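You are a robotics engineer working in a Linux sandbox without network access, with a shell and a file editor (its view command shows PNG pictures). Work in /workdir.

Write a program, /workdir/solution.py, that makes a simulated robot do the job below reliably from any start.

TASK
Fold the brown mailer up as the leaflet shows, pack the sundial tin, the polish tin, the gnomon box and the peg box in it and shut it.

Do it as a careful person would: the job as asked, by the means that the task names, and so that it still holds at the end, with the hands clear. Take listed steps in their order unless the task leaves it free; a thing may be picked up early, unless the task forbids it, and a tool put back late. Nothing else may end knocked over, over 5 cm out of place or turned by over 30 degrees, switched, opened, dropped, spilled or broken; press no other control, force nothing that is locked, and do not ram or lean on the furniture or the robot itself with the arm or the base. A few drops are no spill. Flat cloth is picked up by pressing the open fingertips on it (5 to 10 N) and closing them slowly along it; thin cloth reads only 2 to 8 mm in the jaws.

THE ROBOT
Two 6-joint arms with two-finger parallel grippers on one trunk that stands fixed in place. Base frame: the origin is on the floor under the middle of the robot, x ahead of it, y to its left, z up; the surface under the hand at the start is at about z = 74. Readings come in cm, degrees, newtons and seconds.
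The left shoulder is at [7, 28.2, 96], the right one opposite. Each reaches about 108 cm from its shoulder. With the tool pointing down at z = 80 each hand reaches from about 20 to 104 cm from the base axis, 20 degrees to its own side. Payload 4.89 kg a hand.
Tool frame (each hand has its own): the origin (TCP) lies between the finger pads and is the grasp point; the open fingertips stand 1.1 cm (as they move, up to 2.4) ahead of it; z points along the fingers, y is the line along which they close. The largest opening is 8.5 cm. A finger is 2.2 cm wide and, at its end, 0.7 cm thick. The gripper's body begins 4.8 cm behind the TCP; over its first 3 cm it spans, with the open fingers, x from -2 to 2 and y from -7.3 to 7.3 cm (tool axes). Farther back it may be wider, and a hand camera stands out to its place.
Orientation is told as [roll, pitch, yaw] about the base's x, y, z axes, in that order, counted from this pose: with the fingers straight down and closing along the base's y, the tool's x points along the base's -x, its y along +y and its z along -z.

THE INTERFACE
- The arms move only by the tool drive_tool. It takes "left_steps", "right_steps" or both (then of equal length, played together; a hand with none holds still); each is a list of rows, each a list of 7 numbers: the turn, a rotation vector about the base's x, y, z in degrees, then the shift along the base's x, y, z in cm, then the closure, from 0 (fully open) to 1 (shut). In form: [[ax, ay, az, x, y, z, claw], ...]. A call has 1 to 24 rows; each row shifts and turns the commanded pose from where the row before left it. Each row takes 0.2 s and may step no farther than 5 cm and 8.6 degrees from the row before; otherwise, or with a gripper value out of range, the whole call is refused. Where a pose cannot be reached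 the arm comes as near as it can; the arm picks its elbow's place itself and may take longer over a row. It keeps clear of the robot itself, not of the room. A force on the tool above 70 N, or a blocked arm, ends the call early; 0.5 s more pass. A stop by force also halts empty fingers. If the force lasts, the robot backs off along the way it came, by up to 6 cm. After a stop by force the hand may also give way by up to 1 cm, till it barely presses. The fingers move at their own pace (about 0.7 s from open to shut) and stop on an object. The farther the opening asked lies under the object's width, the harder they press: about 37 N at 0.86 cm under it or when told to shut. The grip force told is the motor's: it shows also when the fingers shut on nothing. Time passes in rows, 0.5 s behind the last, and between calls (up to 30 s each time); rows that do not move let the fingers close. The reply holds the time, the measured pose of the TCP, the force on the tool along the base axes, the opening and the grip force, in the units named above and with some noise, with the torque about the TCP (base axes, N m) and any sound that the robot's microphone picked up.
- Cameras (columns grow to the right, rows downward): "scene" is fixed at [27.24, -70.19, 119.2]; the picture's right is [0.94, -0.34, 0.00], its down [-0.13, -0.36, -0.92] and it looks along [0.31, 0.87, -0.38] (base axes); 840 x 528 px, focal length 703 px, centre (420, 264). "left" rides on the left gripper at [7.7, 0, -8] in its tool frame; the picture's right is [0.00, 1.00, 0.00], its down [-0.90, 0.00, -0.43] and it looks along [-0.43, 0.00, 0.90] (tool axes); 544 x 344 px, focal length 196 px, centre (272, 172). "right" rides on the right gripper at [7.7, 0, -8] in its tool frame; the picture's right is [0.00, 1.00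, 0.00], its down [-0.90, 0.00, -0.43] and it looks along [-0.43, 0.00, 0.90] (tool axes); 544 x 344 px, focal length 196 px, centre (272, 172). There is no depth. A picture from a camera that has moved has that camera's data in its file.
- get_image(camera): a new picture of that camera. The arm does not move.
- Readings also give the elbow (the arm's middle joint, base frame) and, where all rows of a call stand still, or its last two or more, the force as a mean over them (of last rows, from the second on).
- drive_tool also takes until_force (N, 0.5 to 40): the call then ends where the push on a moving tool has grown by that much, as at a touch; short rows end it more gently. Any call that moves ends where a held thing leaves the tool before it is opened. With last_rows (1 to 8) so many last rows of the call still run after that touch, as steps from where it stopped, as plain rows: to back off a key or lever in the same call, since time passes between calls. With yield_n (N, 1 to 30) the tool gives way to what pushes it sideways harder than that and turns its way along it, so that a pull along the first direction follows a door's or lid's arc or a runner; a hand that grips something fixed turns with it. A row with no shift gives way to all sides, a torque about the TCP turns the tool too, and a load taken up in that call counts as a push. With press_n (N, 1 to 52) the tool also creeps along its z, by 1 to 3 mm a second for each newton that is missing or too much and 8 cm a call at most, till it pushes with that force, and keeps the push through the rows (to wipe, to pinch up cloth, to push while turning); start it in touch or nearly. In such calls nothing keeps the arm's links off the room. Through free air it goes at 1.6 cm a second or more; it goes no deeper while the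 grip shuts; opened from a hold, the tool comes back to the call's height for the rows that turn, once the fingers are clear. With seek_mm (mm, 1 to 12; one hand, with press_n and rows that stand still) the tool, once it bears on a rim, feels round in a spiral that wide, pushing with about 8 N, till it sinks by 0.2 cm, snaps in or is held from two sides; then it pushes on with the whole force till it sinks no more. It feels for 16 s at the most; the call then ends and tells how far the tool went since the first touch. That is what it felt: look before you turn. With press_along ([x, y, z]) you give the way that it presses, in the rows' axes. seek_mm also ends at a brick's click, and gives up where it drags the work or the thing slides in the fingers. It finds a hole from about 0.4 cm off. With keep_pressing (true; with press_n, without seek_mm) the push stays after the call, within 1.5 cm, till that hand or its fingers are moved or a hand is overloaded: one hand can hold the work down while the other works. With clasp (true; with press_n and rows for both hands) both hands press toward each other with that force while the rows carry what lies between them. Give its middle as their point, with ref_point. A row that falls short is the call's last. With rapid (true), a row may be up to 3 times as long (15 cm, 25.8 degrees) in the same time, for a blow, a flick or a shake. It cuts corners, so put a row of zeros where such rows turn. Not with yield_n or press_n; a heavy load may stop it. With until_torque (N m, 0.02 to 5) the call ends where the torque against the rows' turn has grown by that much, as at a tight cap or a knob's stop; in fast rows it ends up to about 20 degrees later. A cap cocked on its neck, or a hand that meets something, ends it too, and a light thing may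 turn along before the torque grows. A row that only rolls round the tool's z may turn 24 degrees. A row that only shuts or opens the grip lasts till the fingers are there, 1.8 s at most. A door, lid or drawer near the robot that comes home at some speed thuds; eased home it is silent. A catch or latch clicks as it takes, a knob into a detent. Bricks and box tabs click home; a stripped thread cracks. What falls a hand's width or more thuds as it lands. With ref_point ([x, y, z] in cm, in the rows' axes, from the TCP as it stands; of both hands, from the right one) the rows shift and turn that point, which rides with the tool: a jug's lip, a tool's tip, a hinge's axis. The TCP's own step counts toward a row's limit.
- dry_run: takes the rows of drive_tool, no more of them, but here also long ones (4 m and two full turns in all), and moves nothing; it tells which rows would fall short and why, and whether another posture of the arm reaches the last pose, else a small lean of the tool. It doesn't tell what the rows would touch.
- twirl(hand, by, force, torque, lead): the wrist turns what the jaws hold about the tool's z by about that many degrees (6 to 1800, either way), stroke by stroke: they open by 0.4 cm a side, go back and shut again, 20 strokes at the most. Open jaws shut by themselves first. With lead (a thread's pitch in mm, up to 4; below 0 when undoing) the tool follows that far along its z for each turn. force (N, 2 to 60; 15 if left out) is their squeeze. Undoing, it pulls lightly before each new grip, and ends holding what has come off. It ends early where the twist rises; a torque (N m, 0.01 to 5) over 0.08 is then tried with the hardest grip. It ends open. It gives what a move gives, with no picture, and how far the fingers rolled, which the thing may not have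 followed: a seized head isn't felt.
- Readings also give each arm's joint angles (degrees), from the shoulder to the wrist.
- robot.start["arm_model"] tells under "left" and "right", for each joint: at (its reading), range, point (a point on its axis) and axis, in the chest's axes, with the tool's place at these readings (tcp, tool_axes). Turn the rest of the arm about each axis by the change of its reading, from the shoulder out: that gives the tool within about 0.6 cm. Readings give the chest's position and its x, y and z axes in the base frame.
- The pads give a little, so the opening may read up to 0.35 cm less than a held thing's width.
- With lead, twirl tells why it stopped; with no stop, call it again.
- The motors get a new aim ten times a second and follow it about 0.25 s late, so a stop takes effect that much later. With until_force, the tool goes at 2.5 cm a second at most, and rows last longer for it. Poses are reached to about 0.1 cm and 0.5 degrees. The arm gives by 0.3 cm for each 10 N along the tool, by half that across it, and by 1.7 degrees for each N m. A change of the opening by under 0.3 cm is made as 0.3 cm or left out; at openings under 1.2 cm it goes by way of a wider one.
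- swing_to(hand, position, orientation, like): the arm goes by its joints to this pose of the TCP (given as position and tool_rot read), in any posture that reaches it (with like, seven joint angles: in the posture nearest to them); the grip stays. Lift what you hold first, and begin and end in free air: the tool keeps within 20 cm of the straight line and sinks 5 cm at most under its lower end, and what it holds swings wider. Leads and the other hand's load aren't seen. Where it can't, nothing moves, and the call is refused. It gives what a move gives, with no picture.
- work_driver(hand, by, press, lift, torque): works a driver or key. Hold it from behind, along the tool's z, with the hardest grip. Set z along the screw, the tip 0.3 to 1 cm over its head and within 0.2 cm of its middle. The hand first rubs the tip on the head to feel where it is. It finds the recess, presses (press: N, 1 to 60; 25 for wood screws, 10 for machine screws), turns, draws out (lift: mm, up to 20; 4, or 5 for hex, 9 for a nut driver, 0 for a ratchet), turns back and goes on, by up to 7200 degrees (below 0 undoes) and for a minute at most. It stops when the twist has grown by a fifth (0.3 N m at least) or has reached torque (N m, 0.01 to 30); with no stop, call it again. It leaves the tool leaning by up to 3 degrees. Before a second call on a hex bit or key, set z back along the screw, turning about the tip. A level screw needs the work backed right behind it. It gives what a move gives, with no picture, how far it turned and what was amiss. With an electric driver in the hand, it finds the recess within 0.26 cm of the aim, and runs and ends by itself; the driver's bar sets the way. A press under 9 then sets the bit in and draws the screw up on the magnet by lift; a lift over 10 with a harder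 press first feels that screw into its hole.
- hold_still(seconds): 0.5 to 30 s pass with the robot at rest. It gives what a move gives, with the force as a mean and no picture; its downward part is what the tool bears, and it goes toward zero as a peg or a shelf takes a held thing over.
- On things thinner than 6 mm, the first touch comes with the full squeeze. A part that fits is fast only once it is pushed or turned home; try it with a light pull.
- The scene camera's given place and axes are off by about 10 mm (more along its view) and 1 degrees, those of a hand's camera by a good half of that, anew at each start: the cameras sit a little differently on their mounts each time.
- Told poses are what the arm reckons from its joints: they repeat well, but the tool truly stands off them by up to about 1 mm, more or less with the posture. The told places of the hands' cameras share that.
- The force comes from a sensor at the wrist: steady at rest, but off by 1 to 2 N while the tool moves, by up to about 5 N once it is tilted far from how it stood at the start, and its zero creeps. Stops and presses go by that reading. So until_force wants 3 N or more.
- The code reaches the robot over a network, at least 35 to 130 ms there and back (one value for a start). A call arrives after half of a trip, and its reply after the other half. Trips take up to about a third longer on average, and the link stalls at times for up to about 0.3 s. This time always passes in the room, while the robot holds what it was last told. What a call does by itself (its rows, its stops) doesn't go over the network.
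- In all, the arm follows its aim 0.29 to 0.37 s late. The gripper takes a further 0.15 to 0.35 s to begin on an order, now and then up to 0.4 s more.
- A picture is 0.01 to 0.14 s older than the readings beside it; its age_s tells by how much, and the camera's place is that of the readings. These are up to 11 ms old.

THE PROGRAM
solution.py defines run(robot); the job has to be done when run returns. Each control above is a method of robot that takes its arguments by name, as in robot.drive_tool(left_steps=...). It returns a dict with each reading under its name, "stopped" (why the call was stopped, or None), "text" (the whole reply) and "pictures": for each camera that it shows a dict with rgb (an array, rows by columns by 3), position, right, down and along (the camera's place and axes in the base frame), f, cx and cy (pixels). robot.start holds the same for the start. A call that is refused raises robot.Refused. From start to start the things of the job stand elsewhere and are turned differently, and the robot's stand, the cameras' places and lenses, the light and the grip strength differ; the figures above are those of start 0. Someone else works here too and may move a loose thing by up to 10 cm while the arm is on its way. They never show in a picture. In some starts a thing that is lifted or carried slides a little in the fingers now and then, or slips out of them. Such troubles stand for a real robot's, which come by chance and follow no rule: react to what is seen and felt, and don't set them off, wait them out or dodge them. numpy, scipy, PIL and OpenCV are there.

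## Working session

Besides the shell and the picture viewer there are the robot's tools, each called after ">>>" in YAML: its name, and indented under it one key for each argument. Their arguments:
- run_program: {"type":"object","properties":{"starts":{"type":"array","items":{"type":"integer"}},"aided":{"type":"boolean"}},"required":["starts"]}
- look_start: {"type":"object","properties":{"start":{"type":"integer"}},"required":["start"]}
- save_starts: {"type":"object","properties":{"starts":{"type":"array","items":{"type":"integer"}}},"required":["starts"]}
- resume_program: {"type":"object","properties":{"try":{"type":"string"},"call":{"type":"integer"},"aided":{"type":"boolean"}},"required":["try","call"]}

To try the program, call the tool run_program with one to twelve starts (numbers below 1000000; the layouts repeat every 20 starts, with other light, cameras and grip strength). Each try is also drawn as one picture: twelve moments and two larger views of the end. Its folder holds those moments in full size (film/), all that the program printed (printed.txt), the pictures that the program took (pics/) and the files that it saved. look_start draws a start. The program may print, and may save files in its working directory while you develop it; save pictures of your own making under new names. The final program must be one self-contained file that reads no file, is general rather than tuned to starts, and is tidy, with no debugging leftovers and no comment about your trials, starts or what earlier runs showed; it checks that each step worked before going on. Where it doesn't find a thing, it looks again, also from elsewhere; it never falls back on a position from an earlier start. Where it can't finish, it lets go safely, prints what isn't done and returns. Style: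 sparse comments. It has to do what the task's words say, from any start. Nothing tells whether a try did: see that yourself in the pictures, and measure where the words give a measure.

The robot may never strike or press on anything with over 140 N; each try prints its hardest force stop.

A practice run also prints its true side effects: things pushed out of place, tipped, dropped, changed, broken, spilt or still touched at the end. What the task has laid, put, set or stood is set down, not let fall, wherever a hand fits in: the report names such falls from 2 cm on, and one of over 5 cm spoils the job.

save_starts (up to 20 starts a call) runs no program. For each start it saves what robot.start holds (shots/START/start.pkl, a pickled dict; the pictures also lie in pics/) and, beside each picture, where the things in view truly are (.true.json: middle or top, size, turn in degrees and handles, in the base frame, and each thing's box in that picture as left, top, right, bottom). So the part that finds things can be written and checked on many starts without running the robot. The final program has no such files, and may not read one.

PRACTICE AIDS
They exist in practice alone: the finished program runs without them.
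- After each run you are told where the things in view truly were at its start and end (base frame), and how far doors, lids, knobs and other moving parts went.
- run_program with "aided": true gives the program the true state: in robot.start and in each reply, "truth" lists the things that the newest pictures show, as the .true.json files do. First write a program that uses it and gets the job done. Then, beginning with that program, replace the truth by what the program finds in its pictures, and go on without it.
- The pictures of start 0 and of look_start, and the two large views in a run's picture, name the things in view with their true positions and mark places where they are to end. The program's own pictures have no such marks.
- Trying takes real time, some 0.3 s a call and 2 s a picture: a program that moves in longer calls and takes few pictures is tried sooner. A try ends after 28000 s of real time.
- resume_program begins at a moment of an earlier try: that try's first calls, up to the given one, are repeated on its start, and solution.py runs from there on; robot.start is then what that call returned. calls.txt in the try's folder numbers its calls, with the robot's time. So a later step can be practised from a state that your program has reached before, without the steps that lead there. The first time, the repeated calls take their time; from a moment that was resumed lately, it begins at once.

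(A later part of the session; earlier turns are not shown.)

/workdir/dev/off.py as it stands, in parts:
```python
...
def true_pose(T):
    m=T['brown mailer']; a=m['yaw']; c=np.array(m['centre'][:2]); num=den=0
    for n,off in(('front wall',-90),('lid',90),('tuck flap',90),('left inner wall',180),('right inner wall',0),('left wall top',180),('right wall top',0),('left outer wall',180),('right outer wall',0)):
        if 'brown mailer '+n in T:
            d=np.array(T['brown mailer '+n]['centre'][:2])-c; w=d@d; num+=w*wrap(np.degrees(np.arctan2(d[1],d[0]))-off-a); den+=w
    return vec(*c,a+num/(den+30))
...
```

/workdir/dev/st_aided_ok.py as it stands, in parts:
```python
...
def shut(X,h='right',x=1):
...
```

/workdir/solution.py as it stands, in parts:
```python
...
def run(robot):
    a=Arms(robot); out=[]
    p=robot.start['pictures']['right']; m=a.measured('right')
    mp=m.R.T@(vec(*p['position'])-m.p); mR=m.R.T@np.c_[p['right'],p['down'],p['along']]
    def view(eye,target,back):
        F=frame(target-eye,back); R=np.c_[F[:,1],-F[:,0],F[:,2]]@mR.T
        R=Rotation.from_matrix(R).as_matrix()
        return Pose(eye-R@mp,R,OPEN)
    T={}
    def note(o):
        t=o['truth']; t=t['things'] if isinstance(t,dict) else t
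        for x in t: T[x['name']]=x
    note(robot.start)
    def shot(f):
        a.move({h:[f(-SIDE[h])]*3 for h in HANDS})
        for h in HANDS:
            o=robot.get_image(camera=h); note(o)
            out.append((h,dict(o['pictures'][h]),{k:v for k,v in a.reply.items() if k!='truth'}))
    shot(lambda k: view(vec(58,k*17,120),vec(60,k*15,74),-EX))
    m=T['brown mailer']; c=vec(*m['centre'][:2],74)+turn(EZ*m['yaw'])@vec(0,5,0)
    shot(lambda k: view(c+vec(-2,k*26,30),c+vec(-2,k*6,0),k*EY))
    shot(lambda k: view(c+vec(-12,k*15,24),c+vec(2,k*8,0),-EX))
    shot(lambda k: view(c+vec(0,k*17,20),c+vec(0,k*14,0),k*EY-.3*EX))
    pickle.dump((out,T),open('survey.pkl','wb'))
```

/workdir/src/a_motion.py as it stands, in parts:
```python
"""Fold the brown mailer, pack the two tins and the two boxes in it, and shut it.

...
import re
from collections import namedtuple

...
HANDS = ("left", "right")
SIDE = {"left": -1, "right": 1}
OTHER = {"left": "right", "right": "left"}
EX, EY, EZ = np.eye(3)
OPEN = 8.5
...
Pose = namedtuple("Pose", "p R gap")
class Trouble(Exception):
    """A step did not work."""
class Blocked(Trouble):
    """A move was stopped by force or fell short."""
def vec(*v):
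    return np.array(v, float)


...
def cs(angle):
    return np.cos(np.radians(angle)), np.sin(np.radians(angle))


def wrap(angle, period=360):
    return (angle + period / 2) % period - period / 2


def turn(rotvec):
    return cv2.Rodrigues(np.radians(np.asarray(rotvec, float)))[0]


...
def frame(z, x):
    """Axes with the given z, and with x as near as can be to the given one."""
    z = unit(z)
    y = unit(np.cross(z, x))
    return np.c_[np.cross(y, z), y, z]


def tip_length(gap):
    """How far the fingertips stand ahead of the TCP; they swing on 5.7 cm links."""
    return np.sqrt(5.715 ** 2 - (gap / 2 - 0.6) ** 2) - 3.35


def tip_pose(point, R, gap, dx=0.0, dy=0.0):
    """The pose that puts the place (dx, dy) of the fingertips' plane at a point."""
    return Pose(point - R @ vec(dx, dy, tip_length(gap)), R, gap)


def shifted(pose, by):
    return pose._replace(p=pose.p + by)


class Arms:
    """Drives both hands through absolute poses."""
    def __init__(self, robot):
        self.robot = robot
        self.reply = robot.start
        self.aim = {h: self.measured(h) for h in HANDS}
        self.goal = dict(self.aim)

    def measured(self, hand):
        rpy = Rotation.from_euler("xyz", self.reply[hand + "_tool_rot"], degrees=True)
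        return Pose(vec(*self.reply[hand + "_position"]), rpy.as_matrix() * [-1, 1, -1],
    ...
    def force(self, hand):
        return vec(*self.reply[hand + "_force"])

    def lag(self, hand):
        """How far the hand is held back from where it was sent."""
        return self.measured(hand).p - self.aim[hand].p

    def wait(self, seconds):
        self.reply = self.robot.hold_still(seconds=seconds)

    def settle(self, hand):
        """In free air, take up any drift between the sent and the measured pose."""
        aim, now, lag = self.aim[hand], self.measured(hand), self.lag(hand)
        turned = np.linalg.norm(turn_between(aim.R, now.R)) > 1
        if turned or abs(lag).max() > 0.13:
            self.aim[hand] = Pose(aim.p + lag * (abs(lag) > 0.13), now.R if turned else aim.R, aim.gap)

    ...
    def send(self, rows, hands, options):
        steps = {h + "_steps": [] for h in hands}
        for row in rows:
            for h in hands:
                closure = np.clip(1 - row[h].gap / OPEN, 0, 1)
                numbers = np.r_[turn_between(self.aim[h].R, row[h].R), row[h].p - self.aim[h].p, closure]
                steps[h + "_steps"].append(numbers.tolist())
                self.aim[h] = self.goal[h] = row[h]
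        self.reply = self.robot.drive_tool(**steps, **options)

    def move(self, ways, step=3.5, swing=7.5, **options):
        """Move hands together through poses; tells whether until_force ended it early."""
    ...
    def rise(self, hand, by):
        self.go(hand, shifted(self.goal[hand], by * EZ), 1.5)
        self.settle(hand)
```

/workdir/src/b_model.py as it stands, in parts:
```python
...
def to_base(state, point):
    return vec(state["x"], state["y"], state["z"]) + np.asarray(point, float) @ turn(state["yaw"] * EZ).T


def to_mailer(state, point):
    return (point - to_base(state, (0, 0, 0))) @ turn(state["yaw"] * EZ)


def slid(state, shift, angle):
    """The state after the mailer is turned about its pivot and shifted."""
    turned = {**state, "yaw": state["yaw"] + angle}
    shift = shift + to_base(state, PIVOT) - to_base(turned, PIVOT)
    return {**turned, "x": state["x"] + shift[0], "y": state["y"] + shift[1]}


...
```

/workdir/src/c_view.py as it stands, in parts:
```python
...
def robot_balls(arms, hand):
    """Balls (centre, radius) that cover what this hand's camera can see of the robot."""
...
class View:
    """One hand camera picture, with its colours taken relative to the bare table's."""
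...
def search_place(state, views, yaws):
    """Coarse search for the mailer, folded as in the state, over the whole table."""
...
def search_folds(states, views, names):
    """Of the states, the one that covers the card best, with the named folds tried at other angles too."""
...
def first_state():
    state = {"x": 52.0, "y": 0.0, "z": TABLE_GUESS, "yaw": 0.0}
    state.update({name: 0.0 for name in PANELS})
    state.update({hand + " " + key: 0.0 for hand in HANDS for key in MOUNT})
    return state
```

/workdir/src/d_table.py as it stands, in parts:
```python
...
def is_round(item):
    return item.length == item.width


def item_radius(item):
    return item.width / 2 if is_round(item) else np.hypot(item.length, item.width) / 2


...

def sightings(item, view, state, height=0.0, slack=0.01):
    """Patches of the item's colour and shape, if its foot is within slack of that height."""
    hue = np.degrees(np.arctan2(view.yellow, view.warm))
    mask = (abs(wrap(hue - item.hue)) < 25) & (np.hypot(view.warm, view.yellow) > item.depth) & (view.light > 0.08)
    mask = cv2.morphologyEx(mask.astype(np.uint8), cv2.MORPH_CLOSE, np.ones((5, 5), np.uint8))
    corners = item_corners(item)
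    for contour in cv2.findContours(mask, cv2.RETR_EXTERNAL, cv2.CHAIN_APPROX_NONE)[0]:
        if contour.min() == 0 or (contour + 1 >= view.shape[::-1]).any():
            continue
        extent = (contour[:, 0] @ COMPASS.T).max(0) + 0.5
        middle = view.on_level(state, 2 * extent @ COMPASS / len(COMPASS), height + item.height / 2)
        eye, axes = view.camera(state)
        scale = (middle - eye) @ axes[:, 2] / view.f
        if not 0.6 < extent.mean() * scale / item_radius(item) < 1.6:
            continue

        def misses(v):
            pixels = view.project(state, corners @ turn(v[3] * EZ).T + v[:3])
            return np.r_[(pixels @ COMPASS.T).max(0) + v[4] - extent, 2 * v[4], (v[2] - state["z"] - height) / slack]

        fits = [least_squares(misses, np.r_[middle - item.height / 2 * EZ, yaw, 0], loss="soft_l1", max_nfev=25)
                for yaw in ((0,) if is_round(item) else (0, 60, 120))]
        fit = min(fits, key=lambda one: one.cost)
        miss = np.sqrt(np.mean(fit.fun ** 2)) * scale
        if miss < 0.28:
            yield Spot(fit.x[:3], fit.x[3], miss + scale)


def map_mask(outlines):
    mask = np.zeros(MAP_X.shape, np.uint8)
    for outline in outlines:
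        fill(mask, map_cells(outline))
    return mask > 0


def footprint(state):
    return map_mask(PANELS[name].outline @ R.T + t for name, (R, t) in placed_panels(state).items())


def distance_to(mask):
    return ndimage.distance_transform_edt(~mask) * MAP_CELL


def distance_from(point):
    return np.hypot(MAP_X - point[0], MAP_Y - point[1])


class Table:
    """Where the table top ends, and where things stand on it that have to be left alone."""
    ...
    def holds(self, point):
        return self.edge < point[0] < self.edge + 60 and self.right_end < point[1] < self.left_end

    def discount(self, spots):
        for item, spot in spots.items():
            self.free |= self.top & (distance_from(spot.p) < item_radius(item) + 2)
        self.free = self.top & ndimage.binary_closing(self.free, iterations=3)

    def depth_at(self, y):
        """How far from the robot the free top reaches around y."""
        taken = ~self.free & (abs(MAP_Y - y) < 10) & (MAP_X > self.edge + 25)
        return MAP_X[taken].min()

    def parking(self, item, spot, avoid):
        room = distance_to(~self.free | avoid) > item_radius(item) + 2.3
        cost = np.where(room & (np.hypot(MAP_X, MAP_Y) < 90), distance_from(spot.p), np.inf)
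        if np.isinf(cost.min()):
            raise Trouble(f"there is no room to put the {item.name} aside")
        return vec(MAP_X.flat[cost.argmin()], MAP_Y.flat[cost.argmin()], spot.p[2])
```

```bash
cd /workdir && python3 - <<'E'
s=open('src/a_motion.py').read()
s=s.replace('''        self.goal = dict(self.aim)

    def measured''','''        self.goal = dict(self.aim)
        self.clicks = 0

    def measured''')
s=s.replace('''**steps, **options)
''','''**steps, **options)
        self.clicks += self.reply["text"].count("click")
''')
open('src/a_motion.py','w').write(s)
E
cat > src/e_eyes.py <<'E'

def camera_pose(eye, target, back):
    """The pose that has the hand's camera look from eye to target, from the back side of the hand."""
    R = frame(target - eye, back) @ turn(25.5 * EY)
    return Pose(eye - R @ vec(7.7, 0, -8), R, OPEN)


class Eyes:
    """Keeps track of the table, the mailer and the items with the hand cameras."""

    DETOURS = (vec(0, 0, 0), vec(-7, 8, 3), vec(5, -8, 3))

    def __init__(self, arms):
        self.arms = arms
        self.state = first_state()
        self.tints, self.spots, self.table = {}, {}, None

    def view(self, hand):
        picture = self.arms.robot.get_image(camera=hand)["pictures"][hand]
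        view = View(hand, picture, robot_balls(self.arms, hand), self.state, self.tints.get(hand))
        self.tints.setdefault(hand, view.tint)
        return view

    def views_from(self, poses):
        self.arms.move({hand: [pose] * 3 for hand, pose in poses.items()})
        for hand in poses:
            self.arms.settle(hand)
        return [self.view(hand) for hand in poses]

    def pair(self, centre, eye, target, back):
        """Camera poses about a centre, given for the left hand and mirrored for the right."""
        flips = {hand: vec(1, -SIDE[hand], 1) for hand in HANDS}
        return {hand: camera_pose(centre + flip * eye, centre + flip * target, flip * back)
                for hand, flip in flips.items()}

    def homes(self):
        return self.pair(to_base(self.state, PIVOT), (-12, 25, 33), (-4, 1, 2), (-0.3, 1, 0))

    def overview(self, detour):
        centre = vec(55, 0, self.state["z"]) + detour
        return (self.views_from(self.pair(centre, (0, 18, 46), (2, 16, 0), -EX))
                + self.views_from(self.pair(centre, (10, 26, 44), (28, 20, 0), -EX)))

    def survey(self):
        """Find the flat mailer, and use its known outline to learn how the cameras sit on the hands."""
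        place = {"x": 3, "y": 3, "yaw": 6}
        spread = {**place, **{hand + " " + key: value for hand in HANDS for key, value in MOUNT.items()}}
        for detour in self.DETOURS:
            wide = self.overview(detour)
            rough = fit_outline(search_place(self.state, wide[:2], range(0, 360, 6)), wide, spread)
            if rough.share < 0.5:
                continue
            self.state.update({key: rough.state[key] for key in place})
            centre = to_base(self.state, PIVOT)
            near = (self.views_from(self.pair(centre, (-12, 16, 25), (2, 8, 0), -EX))
                    + self.views_from(self.pair(centre, (-2, 19, 21), (-2, 14, 0), (-0.3, 1, 0)))
                    + self.views_from(self.homes()))
            fit = fit_outline(self.state, wide + near, {**spread, "z": 1}, (16, 12, 9, 6, 4, 3, 3))
            if fit.share > 0.75:
                self.state, self.table = fit.state, Table(wide, fit.state)
                self.find_items(ITEMS, wide + near)
                self.table.discount(self.spots)
                return
        raise Trouble("the flat mailer was not found")

    def refined(self, state, views, folding=()):
        spread = {name: 8 if name in folding else 3 if state[name] > 20 else 1.5 for name in PANELS if name != "floor"}
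        return fit_outline(state, views, {"x": 1, "y": 1, "yaw": 3, **spread}, (12, 9, 6, 4, 3, 3))

    def look(self, *outcomes):
        """Measure the mailer anew; the outcomes are folds that it may have taken on, likeliest first."""
        folding = outcomes[0] if outcomes else ()
        for detour in self.DETOURS:
            views = self.views_from(self.homes())
            states = [{**self.state, **outcome} for outcome in outcomes + ({},)]
            fit = self.refined(search_folds(states, views, folding), views, folding)
            if fit.share > 0.65:
                self.state = fit.state
                return
            views = self.overview(detour)
            yaws = self.state["yaw"] + np.arange(-60, 61, 6)
            fits = [self.refined(search_place(state, views, yaws), views) for state in states]
            found = max(fits, key=lambda one: one.share).state
            self.state.update({key: found[key] for key in ("x", "y", "yaw")})
        raise Trouble("the mailer can't be made out")

    def confirm(self, hand):
        """Make sure that the mailer still lies where it was last seen."""
        fit = fit_outline(self.state, [self.view(hand)], {"x": 0.5, "y": 0.5, "yaw": 2}, (9, 6, 4))
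        moved = np.linalg.norm(to_base(fit.state, PIVOT) - to_base(self.state, PIVOT))
        if fit.share < 0.4 or moved > 0.5 or abs(fit.state["yaw"] - self.state["yaw"]) > 2.5:
            raise Trouble("the mailer has moved")

    def sighting(self, item, views, height=0.0, slack=0.01):
        spots = [spot for view in views for spot in sightings(item, view, self.state, height, slack)]
        return min((spot for spot in spots if self.table.holds(spot.p)), key=lambda spot: spot.miss, default=None)

    def find_items(self, items, views=()):
        for detour in self.DETOURS + (None,):
            found = {item: self.sighting(item, views) for item in items}
            self.spots.update({item: spot for item, spot in found.items() if spot})
            items = [item for item in items if not found[item]]
            if not items:
                return
            if detour is not None:
                views = self.overview(detour)
        raise Trouble(f"the {items[0].name} was not found")

E
cat > src/f_fold.py <<'E'

FINGERTIPS = np.array([(x, k * y, z) for x in (-1.1, 1.1) for k in (-1, 1) for y, z in ((0.45, 0), (1.25, -0.7))])
SIDEWAYS_STIFFNESS = 22


class Bench:
    """Moves that the steps share, told in the mailer's frame."""

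    def __init__(self, robot):
        self.arms = Arms(robot)
        self.eyes = Eyes(self.arms)

    @property
    def state(self):
        return self.eyes.state

    @property
    def axes(self):
        return turn(self.state["yaw"] * EZ)

    def at(self, point, z, x, gap, dx=0.0, dy=0.0):
        return tip_pose(to_base(self.state, point), self.axes @ frame(z, x), gap, dx, dy)

    def approach(self, ways):
        """Go through the poses, feeling for anything in the way on the last stretch."""
        self.arms.move({hand: way[:-1] for hand, way in ways.items()}, 3)
        if self.arms.move({hand: way[-1] for hand, way in ways.items()}, 0.5, until_force=7):
            raise Blocked("something is in the way")
        for hand in ways:
            self.arms.settle(hand)

    def hold(self, hand, point, lean, press, out=None, gap=4, dx=1.1):
        """Hold the mailer down with the fingertips, the hand leaning out of the other one's way."""
        out = SIDE[hand] * EX if out is None else out
        c, s = cs(lean)
        touch = self.at(point, -s * out - c * EZ, out, gap, dx)
        self.approach({hand: [shifted(touch, (10 - point[2]) * EZ), shifted(touch, 0.6 * EZ)]})
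        self.arms.go(hand, shifted(touch, -press * EZ), 0.2)
        if self.arms.lag(hand)[2] < 0.25:
            raise Trouble("the holding hand met nothing")

    def hold_and_confirm(self, hand, *how, **options):
        self.hold(hand, *how, **options)
        self.eyes.confirm(OTHER[hand])

    def back_off(self):
        """Draw both hands out the way they point, and up over the mailer."""
        ways = {}
        for hand in HANDS:
            pose = self.arms.goal[hand] = self.arms.aim[hand]
            lack = self.state["z"] + 25 - pose.p[2]
            out = shifted(pose, -np.clip(lack, 0, 8) * pose.R[:, 2])
            ways[hand] = [shifted(pose, (out.p - pose.p) * part) for part in (0.1, 0.2, 0.3, 0.5, 0.75, 1)]
            ways[hand].append(shifted(out, max(self.state["z"] + 25 - out.p[2], 0) * EZ))
        self.arms.move(ways)


class Flap:
    """Works a flap from outside with the pad of one finger, in polar terms about the crease."""

    def __init__(self, bench, hand, hinge, out, length, camera_side):
        self.bench, self.arms, self.hand = bench, bench.arms, hand
        self.hinge, self.out, self.length, self.camera_side = vec(*hinge), out, length, camera_side
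        self.tilt = 6
        self.held = self.arms.goal[OTHER[hand]]

    def at(self, r, angle, off=-CARD / 2, gap=4):
        c, s = cs(self.tilt)
        z = -s * self.out - c * EZ
        outer = np.sign(frame(z, self.camera_side)[:, 1] @ self.out)
        c, s = cs(angle)
        point = self.hinge + r * (c * self.out + s * EZ) + off * (c * EZ - s * self.out)
        return self.bench.at(point, z, self.camera_side, gap, dy=outer * gap / 2)

    def go(self, way, step=3.5, pushes=()):
        """Move the finger, while the holding hand leans against the given pushes."""
        braces = [shifted(self.held, self.bench.axes @ self.out * push / SIDEWAYS_STIFFNESS) for push in pushes]
        self.arms.move({self.hand: way, **({OTHER[self.hand]: braces} if braces else {})}, step)

    def find_table(self):
        outside = self.length + 0.7
        self.bench.approach({self.hand: [self.at(outside, 0, 10), self.at(outside, 0, 0.5)]})
        free = self.arms.lag(self.hand)[2]
        self.go(self.at(outside, 0, -0.3 - self.hinge[2]), 0.1)
        self.hinge[2] += np.clip(self.arms.lag(self.hand)[2] - free - 0.3, -0.25, 0.25)

    def engage(self, push, off, brace=True):
        """Come down beside the flap and push on its edge."""
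        def felt():
            return self.arms.force(self.hand) @ self.bench.axes @ self.out

        self.go(self.at(self.length + 0.6, 0, 0.4))
        self.go(self.at(self.length + 0.6, 0, off), 0.12)
        wanted, r = felt() + push, self.length - push / 25
        for _ in range(6):
            self.go(self.at(r, 0, off), 0.15, [push] * brace)
            if felt() > wanted - 1.5:
                break
            r -= min(0.3, (wanted - felt()) / SIDEWAYS_STIFFNESS)
        return r

    def stand_up(self, push, low):
        """Bend the flap by its edge till it stays off the table, then get under it and raise it."""
        self.find_table()
        r = self.engage(push, -0.22)
        self.go([self.at(r - angle / 150, angle) for angle in range(5, 31, 5)])
        self.go([self.at(r, 22), self.at(self.length - 0.2, 18), self.at(self.length + 0.6, 16)], 0.4, [push, 0])
        r = self.engage(11, -0.22)
        angles = range(5, 91, 5)
        self.go([self.at(r, angle) for angle in angles], pushes=np.interp(angles, [35, 65], [9, 0]))
        self.go(self.at(low, 90), 0.5)


class Folder(Bench):
    """The folds of the leaflet."""

    def pinched_card(self, hand):
        return 0.12 < self.arms.measured(hand).gap < 0.7

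    def raise_back(self, attempt):
        """The back wall has no free edge, so it is pulled up by the tuck flap."""
        self.hold_and_confirm("left", (-2, 17.5, CARD), 30, 1.6)
        flap = Flap(self, "right", (3, HALF_DEPTH + WALL + LID, CARD / 2), EY, TUCK, EX)
        flap.stand_up(11 + 3 * attempt, 2.5)
        flap.tilt = 0
        grip = flap.at(2.5, 90, 0, 0)
        flap.go([flap.at(2.5, 90, gap=gap) for gap in (3, 2, 1)] + [grip] * 5)
        if not self.pinched_card("right"):
            flap.go([grip._replace(gap=4)] * 3)
            raise Trouble("the tuck flap did not come up")

        def pulled(angle):
            c, s = cs(angle)
            return shifted(grip, self.axes @ ((WALL + LID + 0.15) * vec(0, c, s) - (WALL + LID) * EY))

        self.arms.rise("left", 9)
        self.hold("left", (0, -4.5, CARD), 38, 1.1, out=-EY, gap=5)
        flap.go([pulled(angle) for angle in [*range(4, 101, 4), *range(102, 129, 2)]])
        self.arms.wait(15)
        flap.go([pulled(angle) for angle in range(122, 69, -4)])
        flap.go([pulled(70)._replace(gap=4)] * 3)
        self.arms.rise("right", 7)

    def raise_front(self, attempt):
        self.hold_and_confirm("left", (-4, 2.9, CARD), 30, 1.6)
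        flap = Flap(self, "right", (3, -HALF_DEPTH, CARD / 2), -EY, WALL, EX)
        flap.stand_up(18 + 2 * attempt, 4.3)
        flap.go([flap.at(4.3, angle) for angle in range(95, 131, 5)])
        self.arms.wait(15)
        flap.go([flap.at(np.interp(angle, [60, 90], [6, 4.3]), angle) for angle in range(120, 50, -5)])

    def hold_floor(self, hand):
        self.hold_and_confirm(hand, (3 * SIDE[hand], 0, CARD), 20, 1.3)

    def sweep_in(self, hand, hinge, stand, reach, angles, pointing, dwell):
        """Bend an ear or a wing inward with shut fingers; its wall stands at the angle stand."""
        k = SIDE[hand]
        c, s = cs(stand)
        up, inward = vec(0, np.sign(hinge[1]) * c, s), vec(0, -np.sign(hinge[1]) * s, c)

        def pose(angle, out=0):
            z = pointing(angle)
            c, s = cs(angle)
            push = c * inward - s * k * EX
            tips = FINGERTIPS @ frame(z, k * EX).T
            point = hinge + reach[0] * up + reach[1] * (c * k * EX + s * inward) - push * (CARD / 2 + max(tips @ push))
            point += up * max(0, 1.6 - point[2]) / up[2]
            return self.at(point + out * vec(k, 0, 0.7), z, k * EX, 0)

        first, peak, last = angles
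        self.approach({hand: [pose(90, 10), pose(first, 6), pose(first)]})
        self.arms.go(hand, [pose(angle) for angle in np.linspace(first, peak, 13)], 0.7)
        self.arms.wait(dwell)
        self.arms.go(hand, [pose(angle) for angle in np.linspace(peak, last, 7)], 0.8)
        self.arms.go(hand, pose(last, 8), 3)

    def fold_ears(self, hand, attempt):
        k = SIDE[hand]
        self.hold_floor(OTHER[hand])
        for wall, j in (("front", -1), ("back", 1)):
            def pointing(angle):
                return -0.55 * k, np.interp(angle, [-20, 30], [0, 0.25]) * (j > 0), -0.83

            hinge = vec(k * EAR_X, j * HALF_DEPTH, CARD / 2)
            self.sweep_in(hand, hinge, self.state[wall], (2.6, 3.8), (-32, 140, 65), pointing, 4 + 8 * attempt)

    def raise_side(self, hand, attempt):
        k = SIDE[hand]
        self.hold_floor(OTHER[hand])
        flap = Flap(self, hand, (15.5 * k, 0, 0), k * EX, 6.0, -EY)
        flap.find_table()
        r = flap.engage(9 + 2 * attempt, -0.22, brace=False)
        flap.go([flap.at(np.interp(angle, [15, 40], [r, r + 0.1]), angle) for angle in range(6, 43, 4)])
        flap.go([flap.at(r + 0.1, 36), flap.at(r + 0.3, 28), flap.at(6.6, 22)], 0.3)
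        flap.tilt = 18
        r = flap.engage(6, -0.02, brace=False) + 15.5 - HALF_WIDTH
        flap.hinge[0] = k * HALF_WIDTH
        flap.go([flap.at(np.interp(angle, [0, 15, 45, 85], [r, r - 0.23, r - 0.58, 8.8]), angle, 0)
                 for angle in range(3, 94, 3)])
        self.arms.wait(8)
        flap.go([flap.at(np.interp(angle, [43, 47, 85], [13, 11.5, 8.8]), angle, 0) for angle in range(87, 42, -4)], 0.6)

    def draw_ears_together(self, hand):
        """Press on the top edges of two ears and close the fingers, which brings their walls upright."""
        k = SIDE[hand]

        def pose(angle, dz):
            c, s = cs(angle)
            y, z = HALF_DEPTH + 4.8 * c - 4.4 * s, CARD / 2 + 4.8 * s + 4.4 * c
            point = k * np.interp(angle, [66, 80], [9.6, EAR_X]), 0, z + dz
            return self.at(point, (-0.26 * k, 0, -0.97), k * EX, 2 * (y - 0.3))

        self.approach({hand: [pose(66, 7), pose(66, 0.8)]})
        self.arms.go(hand, pose(66, -0.35), 0.15)
        self.arms.go(hand, [pose(angle, -0.35) for angle in range(69, 91, 3) for _ in range(3)])
        self.arms.go(hand, pose(90, -0.8), 0.15)
        if self.arms.lag(hand)[2] < 0.2:
            raise Trouble("the fingers missed the ears")

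    def press_wall(self, hand, press=1.1):
        self.hold(hand, (9.1 * SIDE[hand], 0, RIM), 0, press, dx=0)

    def lock_side(self, hand, attempt):
        """Roll the inner wall over the ears and press its tabs into the floor."""
        k, other = SIDE[hand], OTHER[hand]
        first = self.state[other + " outer"] < 80

        def straddle(inner, outer, z):
            return self.at((k * (inner + outer) / 2, -1, z), -EZ, -EY, outer - inner)

        def under(angle, dx=0, dz=0):
            c, s = cs(angle)
            inner = HALF_WIDTH + 12 * c + 1.4 + dx
            return straddle(inner, inner + 5.5, 12 * s - 1.7 + dz)

        def over(angle):
            c, s = cs(angle)
            return straddle(8.64 - 3.3 * c - 0.15 * s, np.interp(angle, [20, 50], [10, 9.55]), 5.97 - 3.3 * s + 0.15 * c)

        if first:
            self.draw_ears_together(other)
        else:
            self.press_wall(other)
            self.eyes.confirm(hand)
        self.approach({hand: [under(30, 1, 11), under(30, 1)]})
        self.arms.go(hand, [under(angle) for angle in range(33, 91, 3)])
        self.arms.go(hand, [straddle(9, 14.5, 8.5), straddle(5.6, 11.1, 6.9)], 0.5)
        self.arms.go(hand, straddle(5.4, 10.9, 5.2), 0.3)
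        for angle in (20, 35, 50, 62):
            self.arms.go(hand, [over(angle)] * 2, 0.3)
        self.arms.go(hand, [straddle(6, 9.6, 2.8)] * 3 + [straddle(6, 9.6, 1.2)], 0.3)
        for inner in (7, 7.5, 8, 8.4):
            self.arms.go(hand, [straddle(inner, 9.5, 1.1)] * 3)
        if first:
            self.arms.go(other, shifted(self.arms.goal[other], 1.2 * EZ), 0.1)
        for inner, outer in ((8, 10), (8.55, 9.45), (8.2, 9.8), (7, 10.5)):
            self.arms.go(hand, [straddle(inner, outer, 1.1)] * 4)
        self.arms.rise(hand, 8)
        self.press_wall(hand, 1.1 + 0.2 * attempt)

    def fold_wing(self, hand, attempt):
        k = SIDE[hand]

        def pointing(angle):
            return -0.77 * k, np.interp(angle, [70, 150], [0, 0.4]), -0.64

        self.hold_rim(OTHER[hand])
        stand = self.state["back"] + self.state["lid"]
        self.sweep_in(hand, vec(k * WING_X, 5.95, 5.95), stand, (3.8, 3.4), (-22, 163, 70), pointing, 2 + 8 * attempt)

    def hold_rim(self, hand):
        self.hold_and_confirm(hand, (9.47 * SIDE[hand], -1.5, RIM), 20, 1.4, dx=-0.5)

    @staticmethod
    def on_tuck(opening, bend, along, x):
        """A point along the tuck flap, the flap's direction and its outward normal."""
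        c, s = cs(opening)
        c2, s2 = cs(opening - bend)
        return vec(x, 5.95 - LID * c - along * c2, 5.96 + LID * s + along * s2), vec(0, -c2, s2), vec(0, s2, c2)

    def fold_tuck(self, attempt):
        def pose(opening, bend, along, gap):
            point, direction, _ = self.on_tuck(opening, bend, along, 2.5)
            return self.at(point, -direction, EX, gap)

        self.hold_rim("left")
        self.approach({"right": [pose(92, 2, 9, 6), pose(92, 2, 1.6, 6)]})
        self.arms.go("right", [pose(92, 2, 1.6, gap) for gap in (5, 4, 3, 2, 1, 0, 0, 0, 0)])
        self.arms.go("right", [pose(92 + bend / 10, bend, 1.6, 0) for bend in range(8, 93, 6)])
        self.arms.wait(2 + 8 * attempt)
        self.arms.go("right", [pose(92 + (bend - 50) / 5, bend, 1.6, 0) for bend in range(86, 49, -6)])
        self.arms.go("right", [pose(92, 50, 1.6, 2.5)] * 4 + [pose(92, 50, 7, 2.5)], 1.5)

    def shut_lid(self, attempt):
        """One finger lowers the lid while the other steers the tuck flap in behind the front wall."""
        def on_lid(opening, back, off=0.0):
            point, _, normal = self.on_tuck(opening, 0, -back, 1)
            return point + normal * (CARD / 2 + off)

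        def rear_finger(point, lean, gap):
            c, s = cs(lean)
            return self.at(point, (0, -s, -c), EX, gap, dy=-gap / 2)

        def both_fingers(opening, bend, along=2.8, off=0.0):
            rear = on_lid(opening, 4)
            point, _, normal = self.on_tuck(opening, bend, along, 1)
            span = point + normal * (CARD / 2 + off) - rear
            return rear_finger(rear, np.degrees(np.arctan2(span[2], -span[1])), np.linalg.norm(span))

        def go(way, step=3.5):
            self.arms.go("right", way, step)

        self.hold_rim("left")
        self.approach({"right": [rear_finger(on_lid(90, -7, 1.5), 0, 8.4), rear_finger(on_lid(90, 2, 1.5), 0, 8.4)]})
        go([rear_finger(on_lid(opening, 2), np.interp(opening, [35, 60], [15, 0]), 8.4) for opening in range(88, 36, -3)], 0.6)
        go([both_fingers(35, 40, 3.2, 0.5)] * 2, 0.5)
        go([both_fingers(35, bend) for bend in range(50, 115, 4) for _ in range(2)])
        go([both_fingers(opening, min(114, 91 + opening)) for opening in range(34, 16, -1)])
        go([rear_finger(on_lid(17, 4), lean, gap) for lean, gap in ((-20, 4.9), (-14, 5.5), (-8, 6), (-2, 7), (3, 8))])
        go([rear_finger(on_lid(opening, 2.5), 3, 8) for opening in (10, 4, -1 - attempt)], 0.2)
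        self.arms.wait(10)

E
cat > src/g_job.py <<'E'

CARRY = 3.5
FACING = -90


def tray_lean(y):
    """How far a hand in the tray leans forward to stay clear of the lid."""
    return np.interp(y, [-2.2, 2.6], [4, 20])


def leaning(heading, lean):
    """Tool axes with the camera toward the heading, leaning the same way."""
    side = vec(*cs(heading), 0)
    c, s = cs(lean)
    return frame(-s * side - c * EZ, side)


def work_zone(state):
    """The table that the mailer and the fingers need while it is folded."""
    boxes = ((23, -14, 24), (11, -18.5, 35), (29, -3, 3))
    return map_mask(to_base(state, [(-x, low, 0), (x, low, 0), (x, high, 0), (-x, high, 0)]) for x, low, high in boxes)


class Job(Folder):
    """Makes room, turns the blank to the robot, folds it, packs it and shuts it."""

    def grip_heading(self, item):
        spot = self.eyes.spots[item]
        if not is_round(item):
            return 180 + wrap(spot.yaw, 180)

        def room(heading):
            fingers = [spot.p[:2] + k * (item.width / 2 + 1.6) * vec(*cs(heading + 90)) for k in (-1, 1)]
            return min([2.5] + [np.linalg.norm(finger - there.p[:2]) - item_radius(other)
                                for other, there in self.eyes.spots.items() if other != item for finger in fingers])

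        return max((180, 150, 210, 120, 240, 90), key=room)

    def gripping(self, hand, item):
        return self.arms.reply[hand + "_grip_force"] > 4 and abs(self.arms.measured(hand).gap - item.width) < 0.5

    def pick(self, item):
        """Take the item off the table with the nearer hand; returns the hand."""
        hand = "left" if self.eyes.spots[item].p[1] > to_base(self.state, PIVOT)[1] else "right"
        self.arms.go(OTHER[hand], shifted(self.eyes.homes()[OTHER[hand]], 14 * SIDE[hand] * EY))

        def pose(height, gap):
            R = leaning(self.grip_heading(item), tray_lean(item.y))
            return tip_pose(self.eyes.spots[item].p + height * EZ, R, item.width)._replace(gap=min(gap, OPEN))

        self.arms.go(hand, pose(24, OPEN))
        for aside in (0, 3, -3):
            before = self.eyes.spots[item]
            view = self.eyes.views_from({hand: shifted(pose(9, OPEN), aside * EY)})
            spot = self.eyes.sighting(item, view, before.p[2] - self.state["z"])
            self.eyes.spots[item] = spot or before
            if spot and np.linalg.norm(spot.p - before.p) < 1.5:
                break
        else:
            raise Trouble(f"the {item.name} is not where it was")
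        self.approach({hand: [pose(4, item.width + 2.2)] * 2 + [pose(0.75, item.width + 2.2)]})
        self.arms.go(hand, [pose(0.75, item.width + extra) for extra in (1.6, 1, 0.5, -0.4, -0.4, -0.4, -0.4)])
        if not self.gripping(hand, item):
            self.arms.go(hand, [pose(0.75, item.width + 2.2)] * 3)
            raise Trouble(f"the fingers missed the {item.name}")
        self.arms.go(hand, pose(0.75 + CARRY, item.width - 0.4), 0.7)
        return hand

    def carry(self, hand, item, way):
        self.arms.go(hand, way, 2)
        if not self.gripping(hand, item):
            raise Trouble(f"the {item.name} slipped out")

    def held_pose(self, hand, item, foot, R):
        return tip_pose(foot + 0.75 * EZ, R, item.width)._replace(gap=self.arms.goal[hand].gap)

    def set_down(self, hand, item, foot):
        """Lower the held item, allowing for how it now sits in the fingers, and let go once it stands."""
        above = self.arms.goal[hand]
        goal = self.held_pose(hand, item, foot, above.R)
        lifted = foot + above.p - goal.p
        seen = self.eyes.sighting(item, [self.eyes.view(hand)], lifted[2] - self.state["z"], 0.3)
        if seen and np.linalg.norm(seen.p - lifted) < 3:
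            goal = shifted(goal, (lifted - seen.p) * (1, 1, 0))
        self.approach({hand: [shifted(goal, (above.p - goal.p) * EZ), shifted(goal, 1.2 * EZ)]})
        self.arms.go(hand, shifted(goal, -0.5 * EZ), 0.12, until_force=4)
        if not self.gripping(hand, item):
            raise Trouble(f"the {item.name} slipped out")
        self.arms.go(hand, [self.arms.goal[hand]._replace(gap=item.width + 0.8)] * 4)
        self.eyes.spots[item] = Spot(foot, np.degrees(np.arctan2(above.R[1, 0], above.R[0, 0])), 0)

    def clear_away(self, zone):
        """Put aside the items that lie in the zone."""
        room = distance_to(zone)
        for _ in range(3 * len(ITEMS)):
            spots = self.eyes.spots
            crowded = [item for item, spot in spots.items() if room.flat[distance_from(spot.p).argmin()] < item_radius(item) + 0.5]
            if not crowded:
                return
            item = crowded[0]
            others = [distance_from(spot.p) < item_radius(other) + 2 for other, spot in spots.items() if other != item]
            foot = self.eyes.table.parking(item, spots[item], np.any([zone] + others, 0))
            try:
                hand = self.pick(item)
                self.carry(hand, item, self.held_pose(hand, item, foot + CARRY * EZ, leaning(180, tray_lean(item.y))))
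                self.set_down(hand, item, foot)
                self.back_off()
            except Trouble as trouble:
                print(f"Putting the {item.name} aside: {trouble}.")
                self.let_go()
                self.eyes.find_items(ITEMS)

    def slide(self, shift, angle):
        """Press on the flat card with both hands, and shift it and turn it about its pivot."""
        pivot, middle = to_base(self.state, PIVOT), to_base(self.state, (0, 2, CARD))
        touches = {}
        for hand in HANDS:
            out = turn(-angle / 2 * EZ) @ EY * -SIDE[hand]
            touches[hand] = tip_pose(middle + 11.5 * out, frame(-EZ, out), 1.5)
        self.arms.move({hand: shifted(pose, 22 * EZ) for hand, pose in touches.items()})
        self.approach({hand: [shifted(pose, 5 * EZ), shifted(pose, 0.6 * EZ)] for hand, pose in touches.items()})
        self.arms.move({hand: shifted(pose, -0.4 * EZ) for hand, pose in touches.items()}, 0.15)
        self.eyes.confirm("right")

        def moved(pose, part):
            spin = turn(part * angle * EZ)
            return Pose(pivot + part * shift + spin @ (pose.p - pivot) - 0.4 * EZ, spin @ pose.R, pose.gap)

        self.eyes.state = slid(self.state, shift, angle)
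        self.arms.move({hand: [moved(pose, part / 8) for part in range(1, 9)] for hand, pose in touches.items()}, 0.6)

    def bring_to(self, x, y, then):
        """Lay the mailer square to the robot with its floor at (x, y); the states in then need room too."""
        goal = {**self.state, "x": x, "y": y, "yaw": FACING}
        for _ in range(10):
            shift, angle = to_base(goal, PIVOT) - to_base(self.state, PIVOT), wrap(FACING - self.state["yaw"])
            way = [slid(self.state, part * shift, 0) for part in np.linspace(0, 1, 6)]
            way += [slid(self.state, shift, part * angle) for part in np.linspace(0, 1, 19)]
            swept = distance_to(np.any([footprint(state) for state in way], 0)) < 1.5
            self.clear_away(swept | work_zone(goal) | work_zone({**goal, "x": then}))
            if abs(shift[0]) < 0.8 and abs(shift[1]) < 1.2 and abs(angle) < 3:
                return
            try:
                far = np.linalg.norm(shift) > 3 and abs(angle) > 25
                self.slide(shift, 0 if far else angle / np.ceil(abs(angle) / 62 + 1e-6))
            except Trouble as trouble:
                print(f"Sliding the mailer: {trouble}.")
            self.back_off()
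            self.eyes.look()
        raise Trouble("the mailer would not slide into place")

    def place_for_back(self):
        table = self.eyes.table
        y = np.clip(table.right_end + 38, 0, 5)
        x = max(38.5, min(max(52, table.edge + 15), table.depth_at(y) - 35.5))
        self.bring_to(x, y, max(x, table.edge + 15))

    def place_for_front(self):
        x = max(self.state["x"], self.eyes.table.edge + 15)
        self.bring_to(x, self.state["y"], x)

    def nudge(self, hand, item, start, end):
        """Slide an item over the tray's floor by pressing on its top."""
        def pose(point, dz):
            R = self.axes @ leaning(-90, tray_lean(max(start[1], end[1])))
            return tip_pose(to_base(self.state, (point[0], point[1], CARD + item.height + dz)), R, 1.3, 1.1)

        self.arms.rise(hand, 2.5)
        self.approach({hand: [pose(start, 1.2)] * 4 + [pose(start, 0.4)]})
        self.arms.go(hand, pose(start, -0.3), 0.12)
        self.arms.go(hand, pose(end, -0.3), 0.25)
        self.arms.go(hand, pose(end, 1), 0.3)

    def view_into_tray(self, hand):
        pose = camera_pose(to_base(self.state, (0, -2, 34)), to_base(self.state, (-4 * SIDE[hand], 0, 0)), self.axes @ EX * SIDE[hand])
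        self.arms.go(OTHER[hand], shifted(self.eyes.homes()[OTHER[hand]], 20 * SIDE[hand] * EY))
        return self.eyes.views_from({hand: shifted(pose, 3 * EZ)})

    def pack(self, item):
        for _ in range(4):
            try:
                hand = self.pick(item)
                R = self.axes @ leaning(-90, tray_lean(item.y))
                start = to_mailer(self.state, self.eyes.spots[item].p)
                side = SIDE[hand] * max(19, abs(start[0]))
                way = [(side, -2, CARRY), (16 * SIDE[hand], -2, CARRY + 1), (15 * SIDE[hand], -2, RIM + 2), (item.set_x, item.y, RIM + 2)]
                self.carry(hand, item, [self.held_pose(hand, item, to_base(self.state, point), R) for point in way])
                self.set_down(hand, item, to_base(self.state, (item.set_x, item.y, CARD)))
                if item.x != item.set_x:
                    self.nudge(hand, item, (item.set_x, item.y), (item.x, item.y))
                self.back_off()
                self.eyes.look()
                return
            except Trouble as trouble:
                print(f"Packing the {item.name}: {trouble}.")
                self.let_go()
                self.eyes.find_items([item])
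        raise Trouble("it did not get into the tray")

    def let_go(self):
        self.back_off()

    def fold(self, action, hoped, slack, *otherwise):
        """Repeat a fold until its angles are seen to be within slack of those hoped for."""
        for attempt in range(4):
            try:
                action(attempt)
                self.back_off()
            except Trouble as trouble:
                print(f"Folding the {next(iter(hoped))}: {trouble}.")
                self.let_go()
            self.eyes.look(hoped, *otherwise)
            if all(self.state[name] > angle - slack for name, angle in hoped.items()):
                return
        raise Trouble("the fold did not hold")

    def steps(self):
        sides = HANDS[::-1]
        yield "find the things", self.eyes.survey
        yield "turn the mailer to the robot", self.place_for_back
        yield "raise the back wall", partial(self.fold, self.raise_back, {"back": 67, "tuck": 0}, 12)
        yield "make room at the front", self.place_for_front
        yield "raise the front wall", partial(self.fold, self.raise_front, {"front": 69}, 12)
        for side in sides:
            ears = {side + " front ear": 80, side + " back ear": 80}
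            yield f"fold the {side} ears in", partial(self.fold, partial(self.fold_ears, side), ears, 20)
        for side in sides:
            wall = {side + " outer": 48, side + " strip": 8, side + " inner": 4}
            yield f"raise the {side} wall", partial(self.fold, partial(self.raise_side, side), wall, 15)
        for side in sides:
            names = [f"{side} {part}" for part in ("outer", "strip", "inner", "front ear", "back ear")]
            locked, sprung = dict.fromkeys(names + ["front", "back"], 89), dict(zip(names, (50, 57, 57)))
            yield f"lock the {side} wall", partial(self.fold, partial(self.lock_side, side), locked, 15, sprung)
        for item in ITEMS:
            yield f"pack the {item.name}", partial(self.pack, item)
        for side in HANDS:
            yield f"fold the {side} wing", partial(self.fold, partial(self.fold_wing, side), {side + " wing": 88}, 12)
        yield "fold the tuck flap", partial(self.fold, self.fold_tuck, {"tuck": 50}, 20)
        yield "shut the lid", partial(self.fold, self.shut_lid, {"lid": 90, "tuck": 90}, 6)


def run(robot):
    job = Job(robot)
    steps = list(job.steps())
    for done, (name, step) in enumerate(steps):
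        try:
            step()
        except (Trouble, robot.Refused) as trouble:
            print(f"Could not {name}: {trouble}.")
            print("Not done: " + "; ".join(name for name, _ in steps[done:]) + ".")
            job.let_go()
            return
    print("The mailer is folded, packed and shut.")
E
sed -i 's/^from collections import namedtuple/from collections import namedtuple\nfrom functools import partial/' src/a_motion.py
cat > dev/wrap.py <<'E'

# ---- development wrapper: logging only ----
import builtins,pickle,base64,zlib,traceback,sys,time
np.set_printoptions(precision=2,suppress=True,linewidth=250)
_T={};_J=[];_V=[];_old={}
def _log(f,*a):
    with open(f,'a') as o: builtins.print(f"{_J[0].arms.reply['time_s']:.0f}" if _J else '',*a,file=o)
def print(*a): _log('log.txt',*a); _log('trace.txt','##',*a)
def _ab(n): return ''.join(w[0] for w in n.split()) if ' ' in n else n
def _nm(n):
    return n[13:].replace(' wall top',' strip').replace(' wall','').replace(' lid wing',' wing').replace(' flap','')
def _note(o):
    t=o.get('truth')
    if t:
        for x in (t['things'] if isinstance(t,dict) else t): _T[x['name']]=dict(x,t=o.get('time_s',_J[0].arms.reply['time_s'] if _J else 0))
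class _Rob:
    def __init__(s,r): s.r=r; s.start=r.start; s.Refused=r.Refused; s.n=0; _note(r.start)
    def get_image(s,**k):
        o=s.r.get_image(**k); s.n+=1; _note(o); j=_J[0]
        pickle.dump((k['camera'],dict(o['pictures'][k['camera']]),{a:b for a,b in j.arms.reply.items() if a not in('truth','pictures')},dict(j.state),dict(j.eyes.tints),dict(_T)),open(f'v{s.n:03d}.pkl','wb'))
        return o
    def hold_still(s,**k):
        o=s.r.hold_still(**k); s.n+=1; _note(o); return o
    def drive_tool(s,**k):
        o=s.r.drive_tool(**k); s.n+=1; _note(o); j=_J[0]; j.arms.reply=o
        f=sys._getframe(1)
        while f.f_code.co_name in('send','move','go','rise'): f=f.f_back
        r=f'c{s.n} {f.f_code.co_name}'
        for h in HANDS:
            if h+'_steps' in k:
                m=j.arms.measured(h); r+=f" |{h[0]}{to_mailer(j.state,m.p+m.R[:,2]*tip_length(m.gap))} F{np.round(j.arms.force(h)@j.axes).astype(int)} g{m.gap}"+(f" G{o[h+'_grip_force']:.0f}" if o[h+'_grip_force']>2 else '')
        A={_ab(_nm(n)):round(x['now']) for n,x in _T.items() if 'now' in x and abs(x['now']-_old.get(_ab(_nm(n)),0))>1.5}; _old.update(A)
        snd=[l[:110] for l in o['text'].split('\n') if not l.startswith(('left','right','chest','time','stopped'))]
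        _log('trace.txt',r,*[f'{a}={b}' for a,b in A.items()],(o['stopped'] or '')[:70],*snd)
        if snd or 'limit' in (o['stopped'] or ''): _log('log.txt',r,(o['stopped'] or '')[:70],*snd)
        return o
def _cmp(s):
    now=_J[0].arms.reply['time_s']; tr={_nm(n):x['now'] for n,x in _T.items() if 'now' in x and x['t']>now-4}; r=f"({s['x']:.1f},{s['y']:.1f},{wrap(s['yaw']):.1f})"
    if 'brown mailer' in _T:
        m=_T['brown mailer']; r+=f" err({s['x']-m['centre'][0]:.2f},{s['y']-m['centre'][1]:.2f},{wrap(s['yaw']-m['yaw']):.1f})"
    last=_old.setdefault('cmp',{}); out=[]
    for n in PANELS:
        if abs(s[n]-last.get(n,0))>2.5 or abs(s[n]-tr.get(n,s[n]))>3: out.append(f"{_ab(n)}{s[n]:.0f}"+(f"/{tr[n]:.0f}" if n in tr else '')); last[n]=s[n]
    return r+' '+' '.join(out)
_fit=fit_outline; _sh=[]
def fit_outline(*a,**k):
    f=_fit(*a,**k); _sh.append(round(float(f.share),2)); return f
def _after(cls,name,fn):
    old=getattr(cls,name)
    def new(s,*a,**k):
        r=old(s,*a,**k); fn(s,r,*a); return r
    setattr(cls,name,new)
def _looked(s,*a): print(f'  look c{s.arms.robot.n}',_sh,_cmp(s.state)); _sh.clear()
_after(Eyes,'look',_looked)
_after(Eyes,'survey',lambda s,r:(_looked(s),print(f"  z{s.state['z']:.2f} edge {s.table.edge:.1f} right {s.table.right_end:.1f} depth {s.table.depth_at(0):.1f}")))
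def _sighted(s,r,item,views,*a):
    t=_T.get(item.name); _log('trace.txt','sight',item.name,len(views),r and (r.p,round(float(r.miss),2)),r and t and ('err',r.p+[0,0,item.height/2]-t['centre'],round(wrap(r.yaw-t['yaw'],180))))
_after(Eyes,'sighting',_sighted)
_after(Job,'set_down',lambda s,r,h,it,foot,*a:print('  set',it.name,foot,_T.get(it.name,{}).get('centre','')))
_after(Flap,'find_table',lambda s,r:_log('trace.txt','hinge',s.hinge))
def run(robot):
    robot=_Rob(robot); job=Job(robot); _J.append(job); first=0
    if RESUME:
        first,robot.n,d=pickle.loads(zlib.decompress(base64.b64decode(RESUME))); e=job.eyes
        e.state,e.tints=d['state'],d['tints']; e.spots={i:Spot(*d['spots'][i.name]) for i in ITEMS}; e.table=Table.__new__(Table); e.table.__dict__.update(d['table'])
    for i,(name,step) in list(enumerate(job.steps()))[first:LAST]:
        e=job.eyes
        if i: pickle.dump((i,robot.n,dict(state=e.state,tints=e.tints,spots={k.name:tuple(v) for k,v in e.spots.items()},table=e.table.__dict__)),open(f'step{i}.pkl','wb'))
        print(f'STEP {i} c{robot.n}',name)
        try: step()
        except Exception as t:
            print('FAILED',repr(t) if isinstance(t,Trouble) else traceback.format_exc()); return
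    print('END',*[(i.name[:3],to_mailer(job.state,vec(*_T[i.name]['centre']))) for i in ITEMS if i.name in _T])
E
cat > B <<'E'
#!/usr/bin/env python3
# ./B [last] [rundir step]  -> dev solution ; ./B final -> plain solution
import sys,glob,base64,zlib,pickle
s=''.join(open(f).read() for f in sorted(glob.glob('/workdir/src/*.py'))); a=sys.argv[1:]
if a[:1]!=['final']:
    r=None
    if len(a)>1:
        b=open(glob.glob(f'/workdir/runs/{a[1]}')[0]+f'/step{a[2]}.pkl','rb').read(); r=base64.b64encode(zlib.compress(b)); print('resume at call',pickle.loads(b)[1])
    s+=open('/workdir/dev/wrap.py').read()+f"\nLAST={a[0] if a else 99}\nRESUME={r!r}\n"
    import os
    if os.path.exists('/workdir/dev/extra.py'): s+=open('/workdir/dev/extra.py').read()
compile(s,'s','exec'); open('/workdir/solution.py','w').write(s)
E
cat > G <<'E'
#!/bin/bash
# ./G [glob] [file] : logs of the last batch
n=$(ls /workdir/runs | tail -1 | cut -c1-3)
for d in /workdir/runs/${1:-${n}_*}; do echo "== $(basename $d)"; cat $d/${2:-log}.txt | sed 's/  */ /g; s/\[ /[/g; s/ \]/]/g; s/array//g' | tr -d "'"; done
E
chmod +x B G; ./B; wc solution.py
```

```text
 1342  7546 63410 solution.py
```

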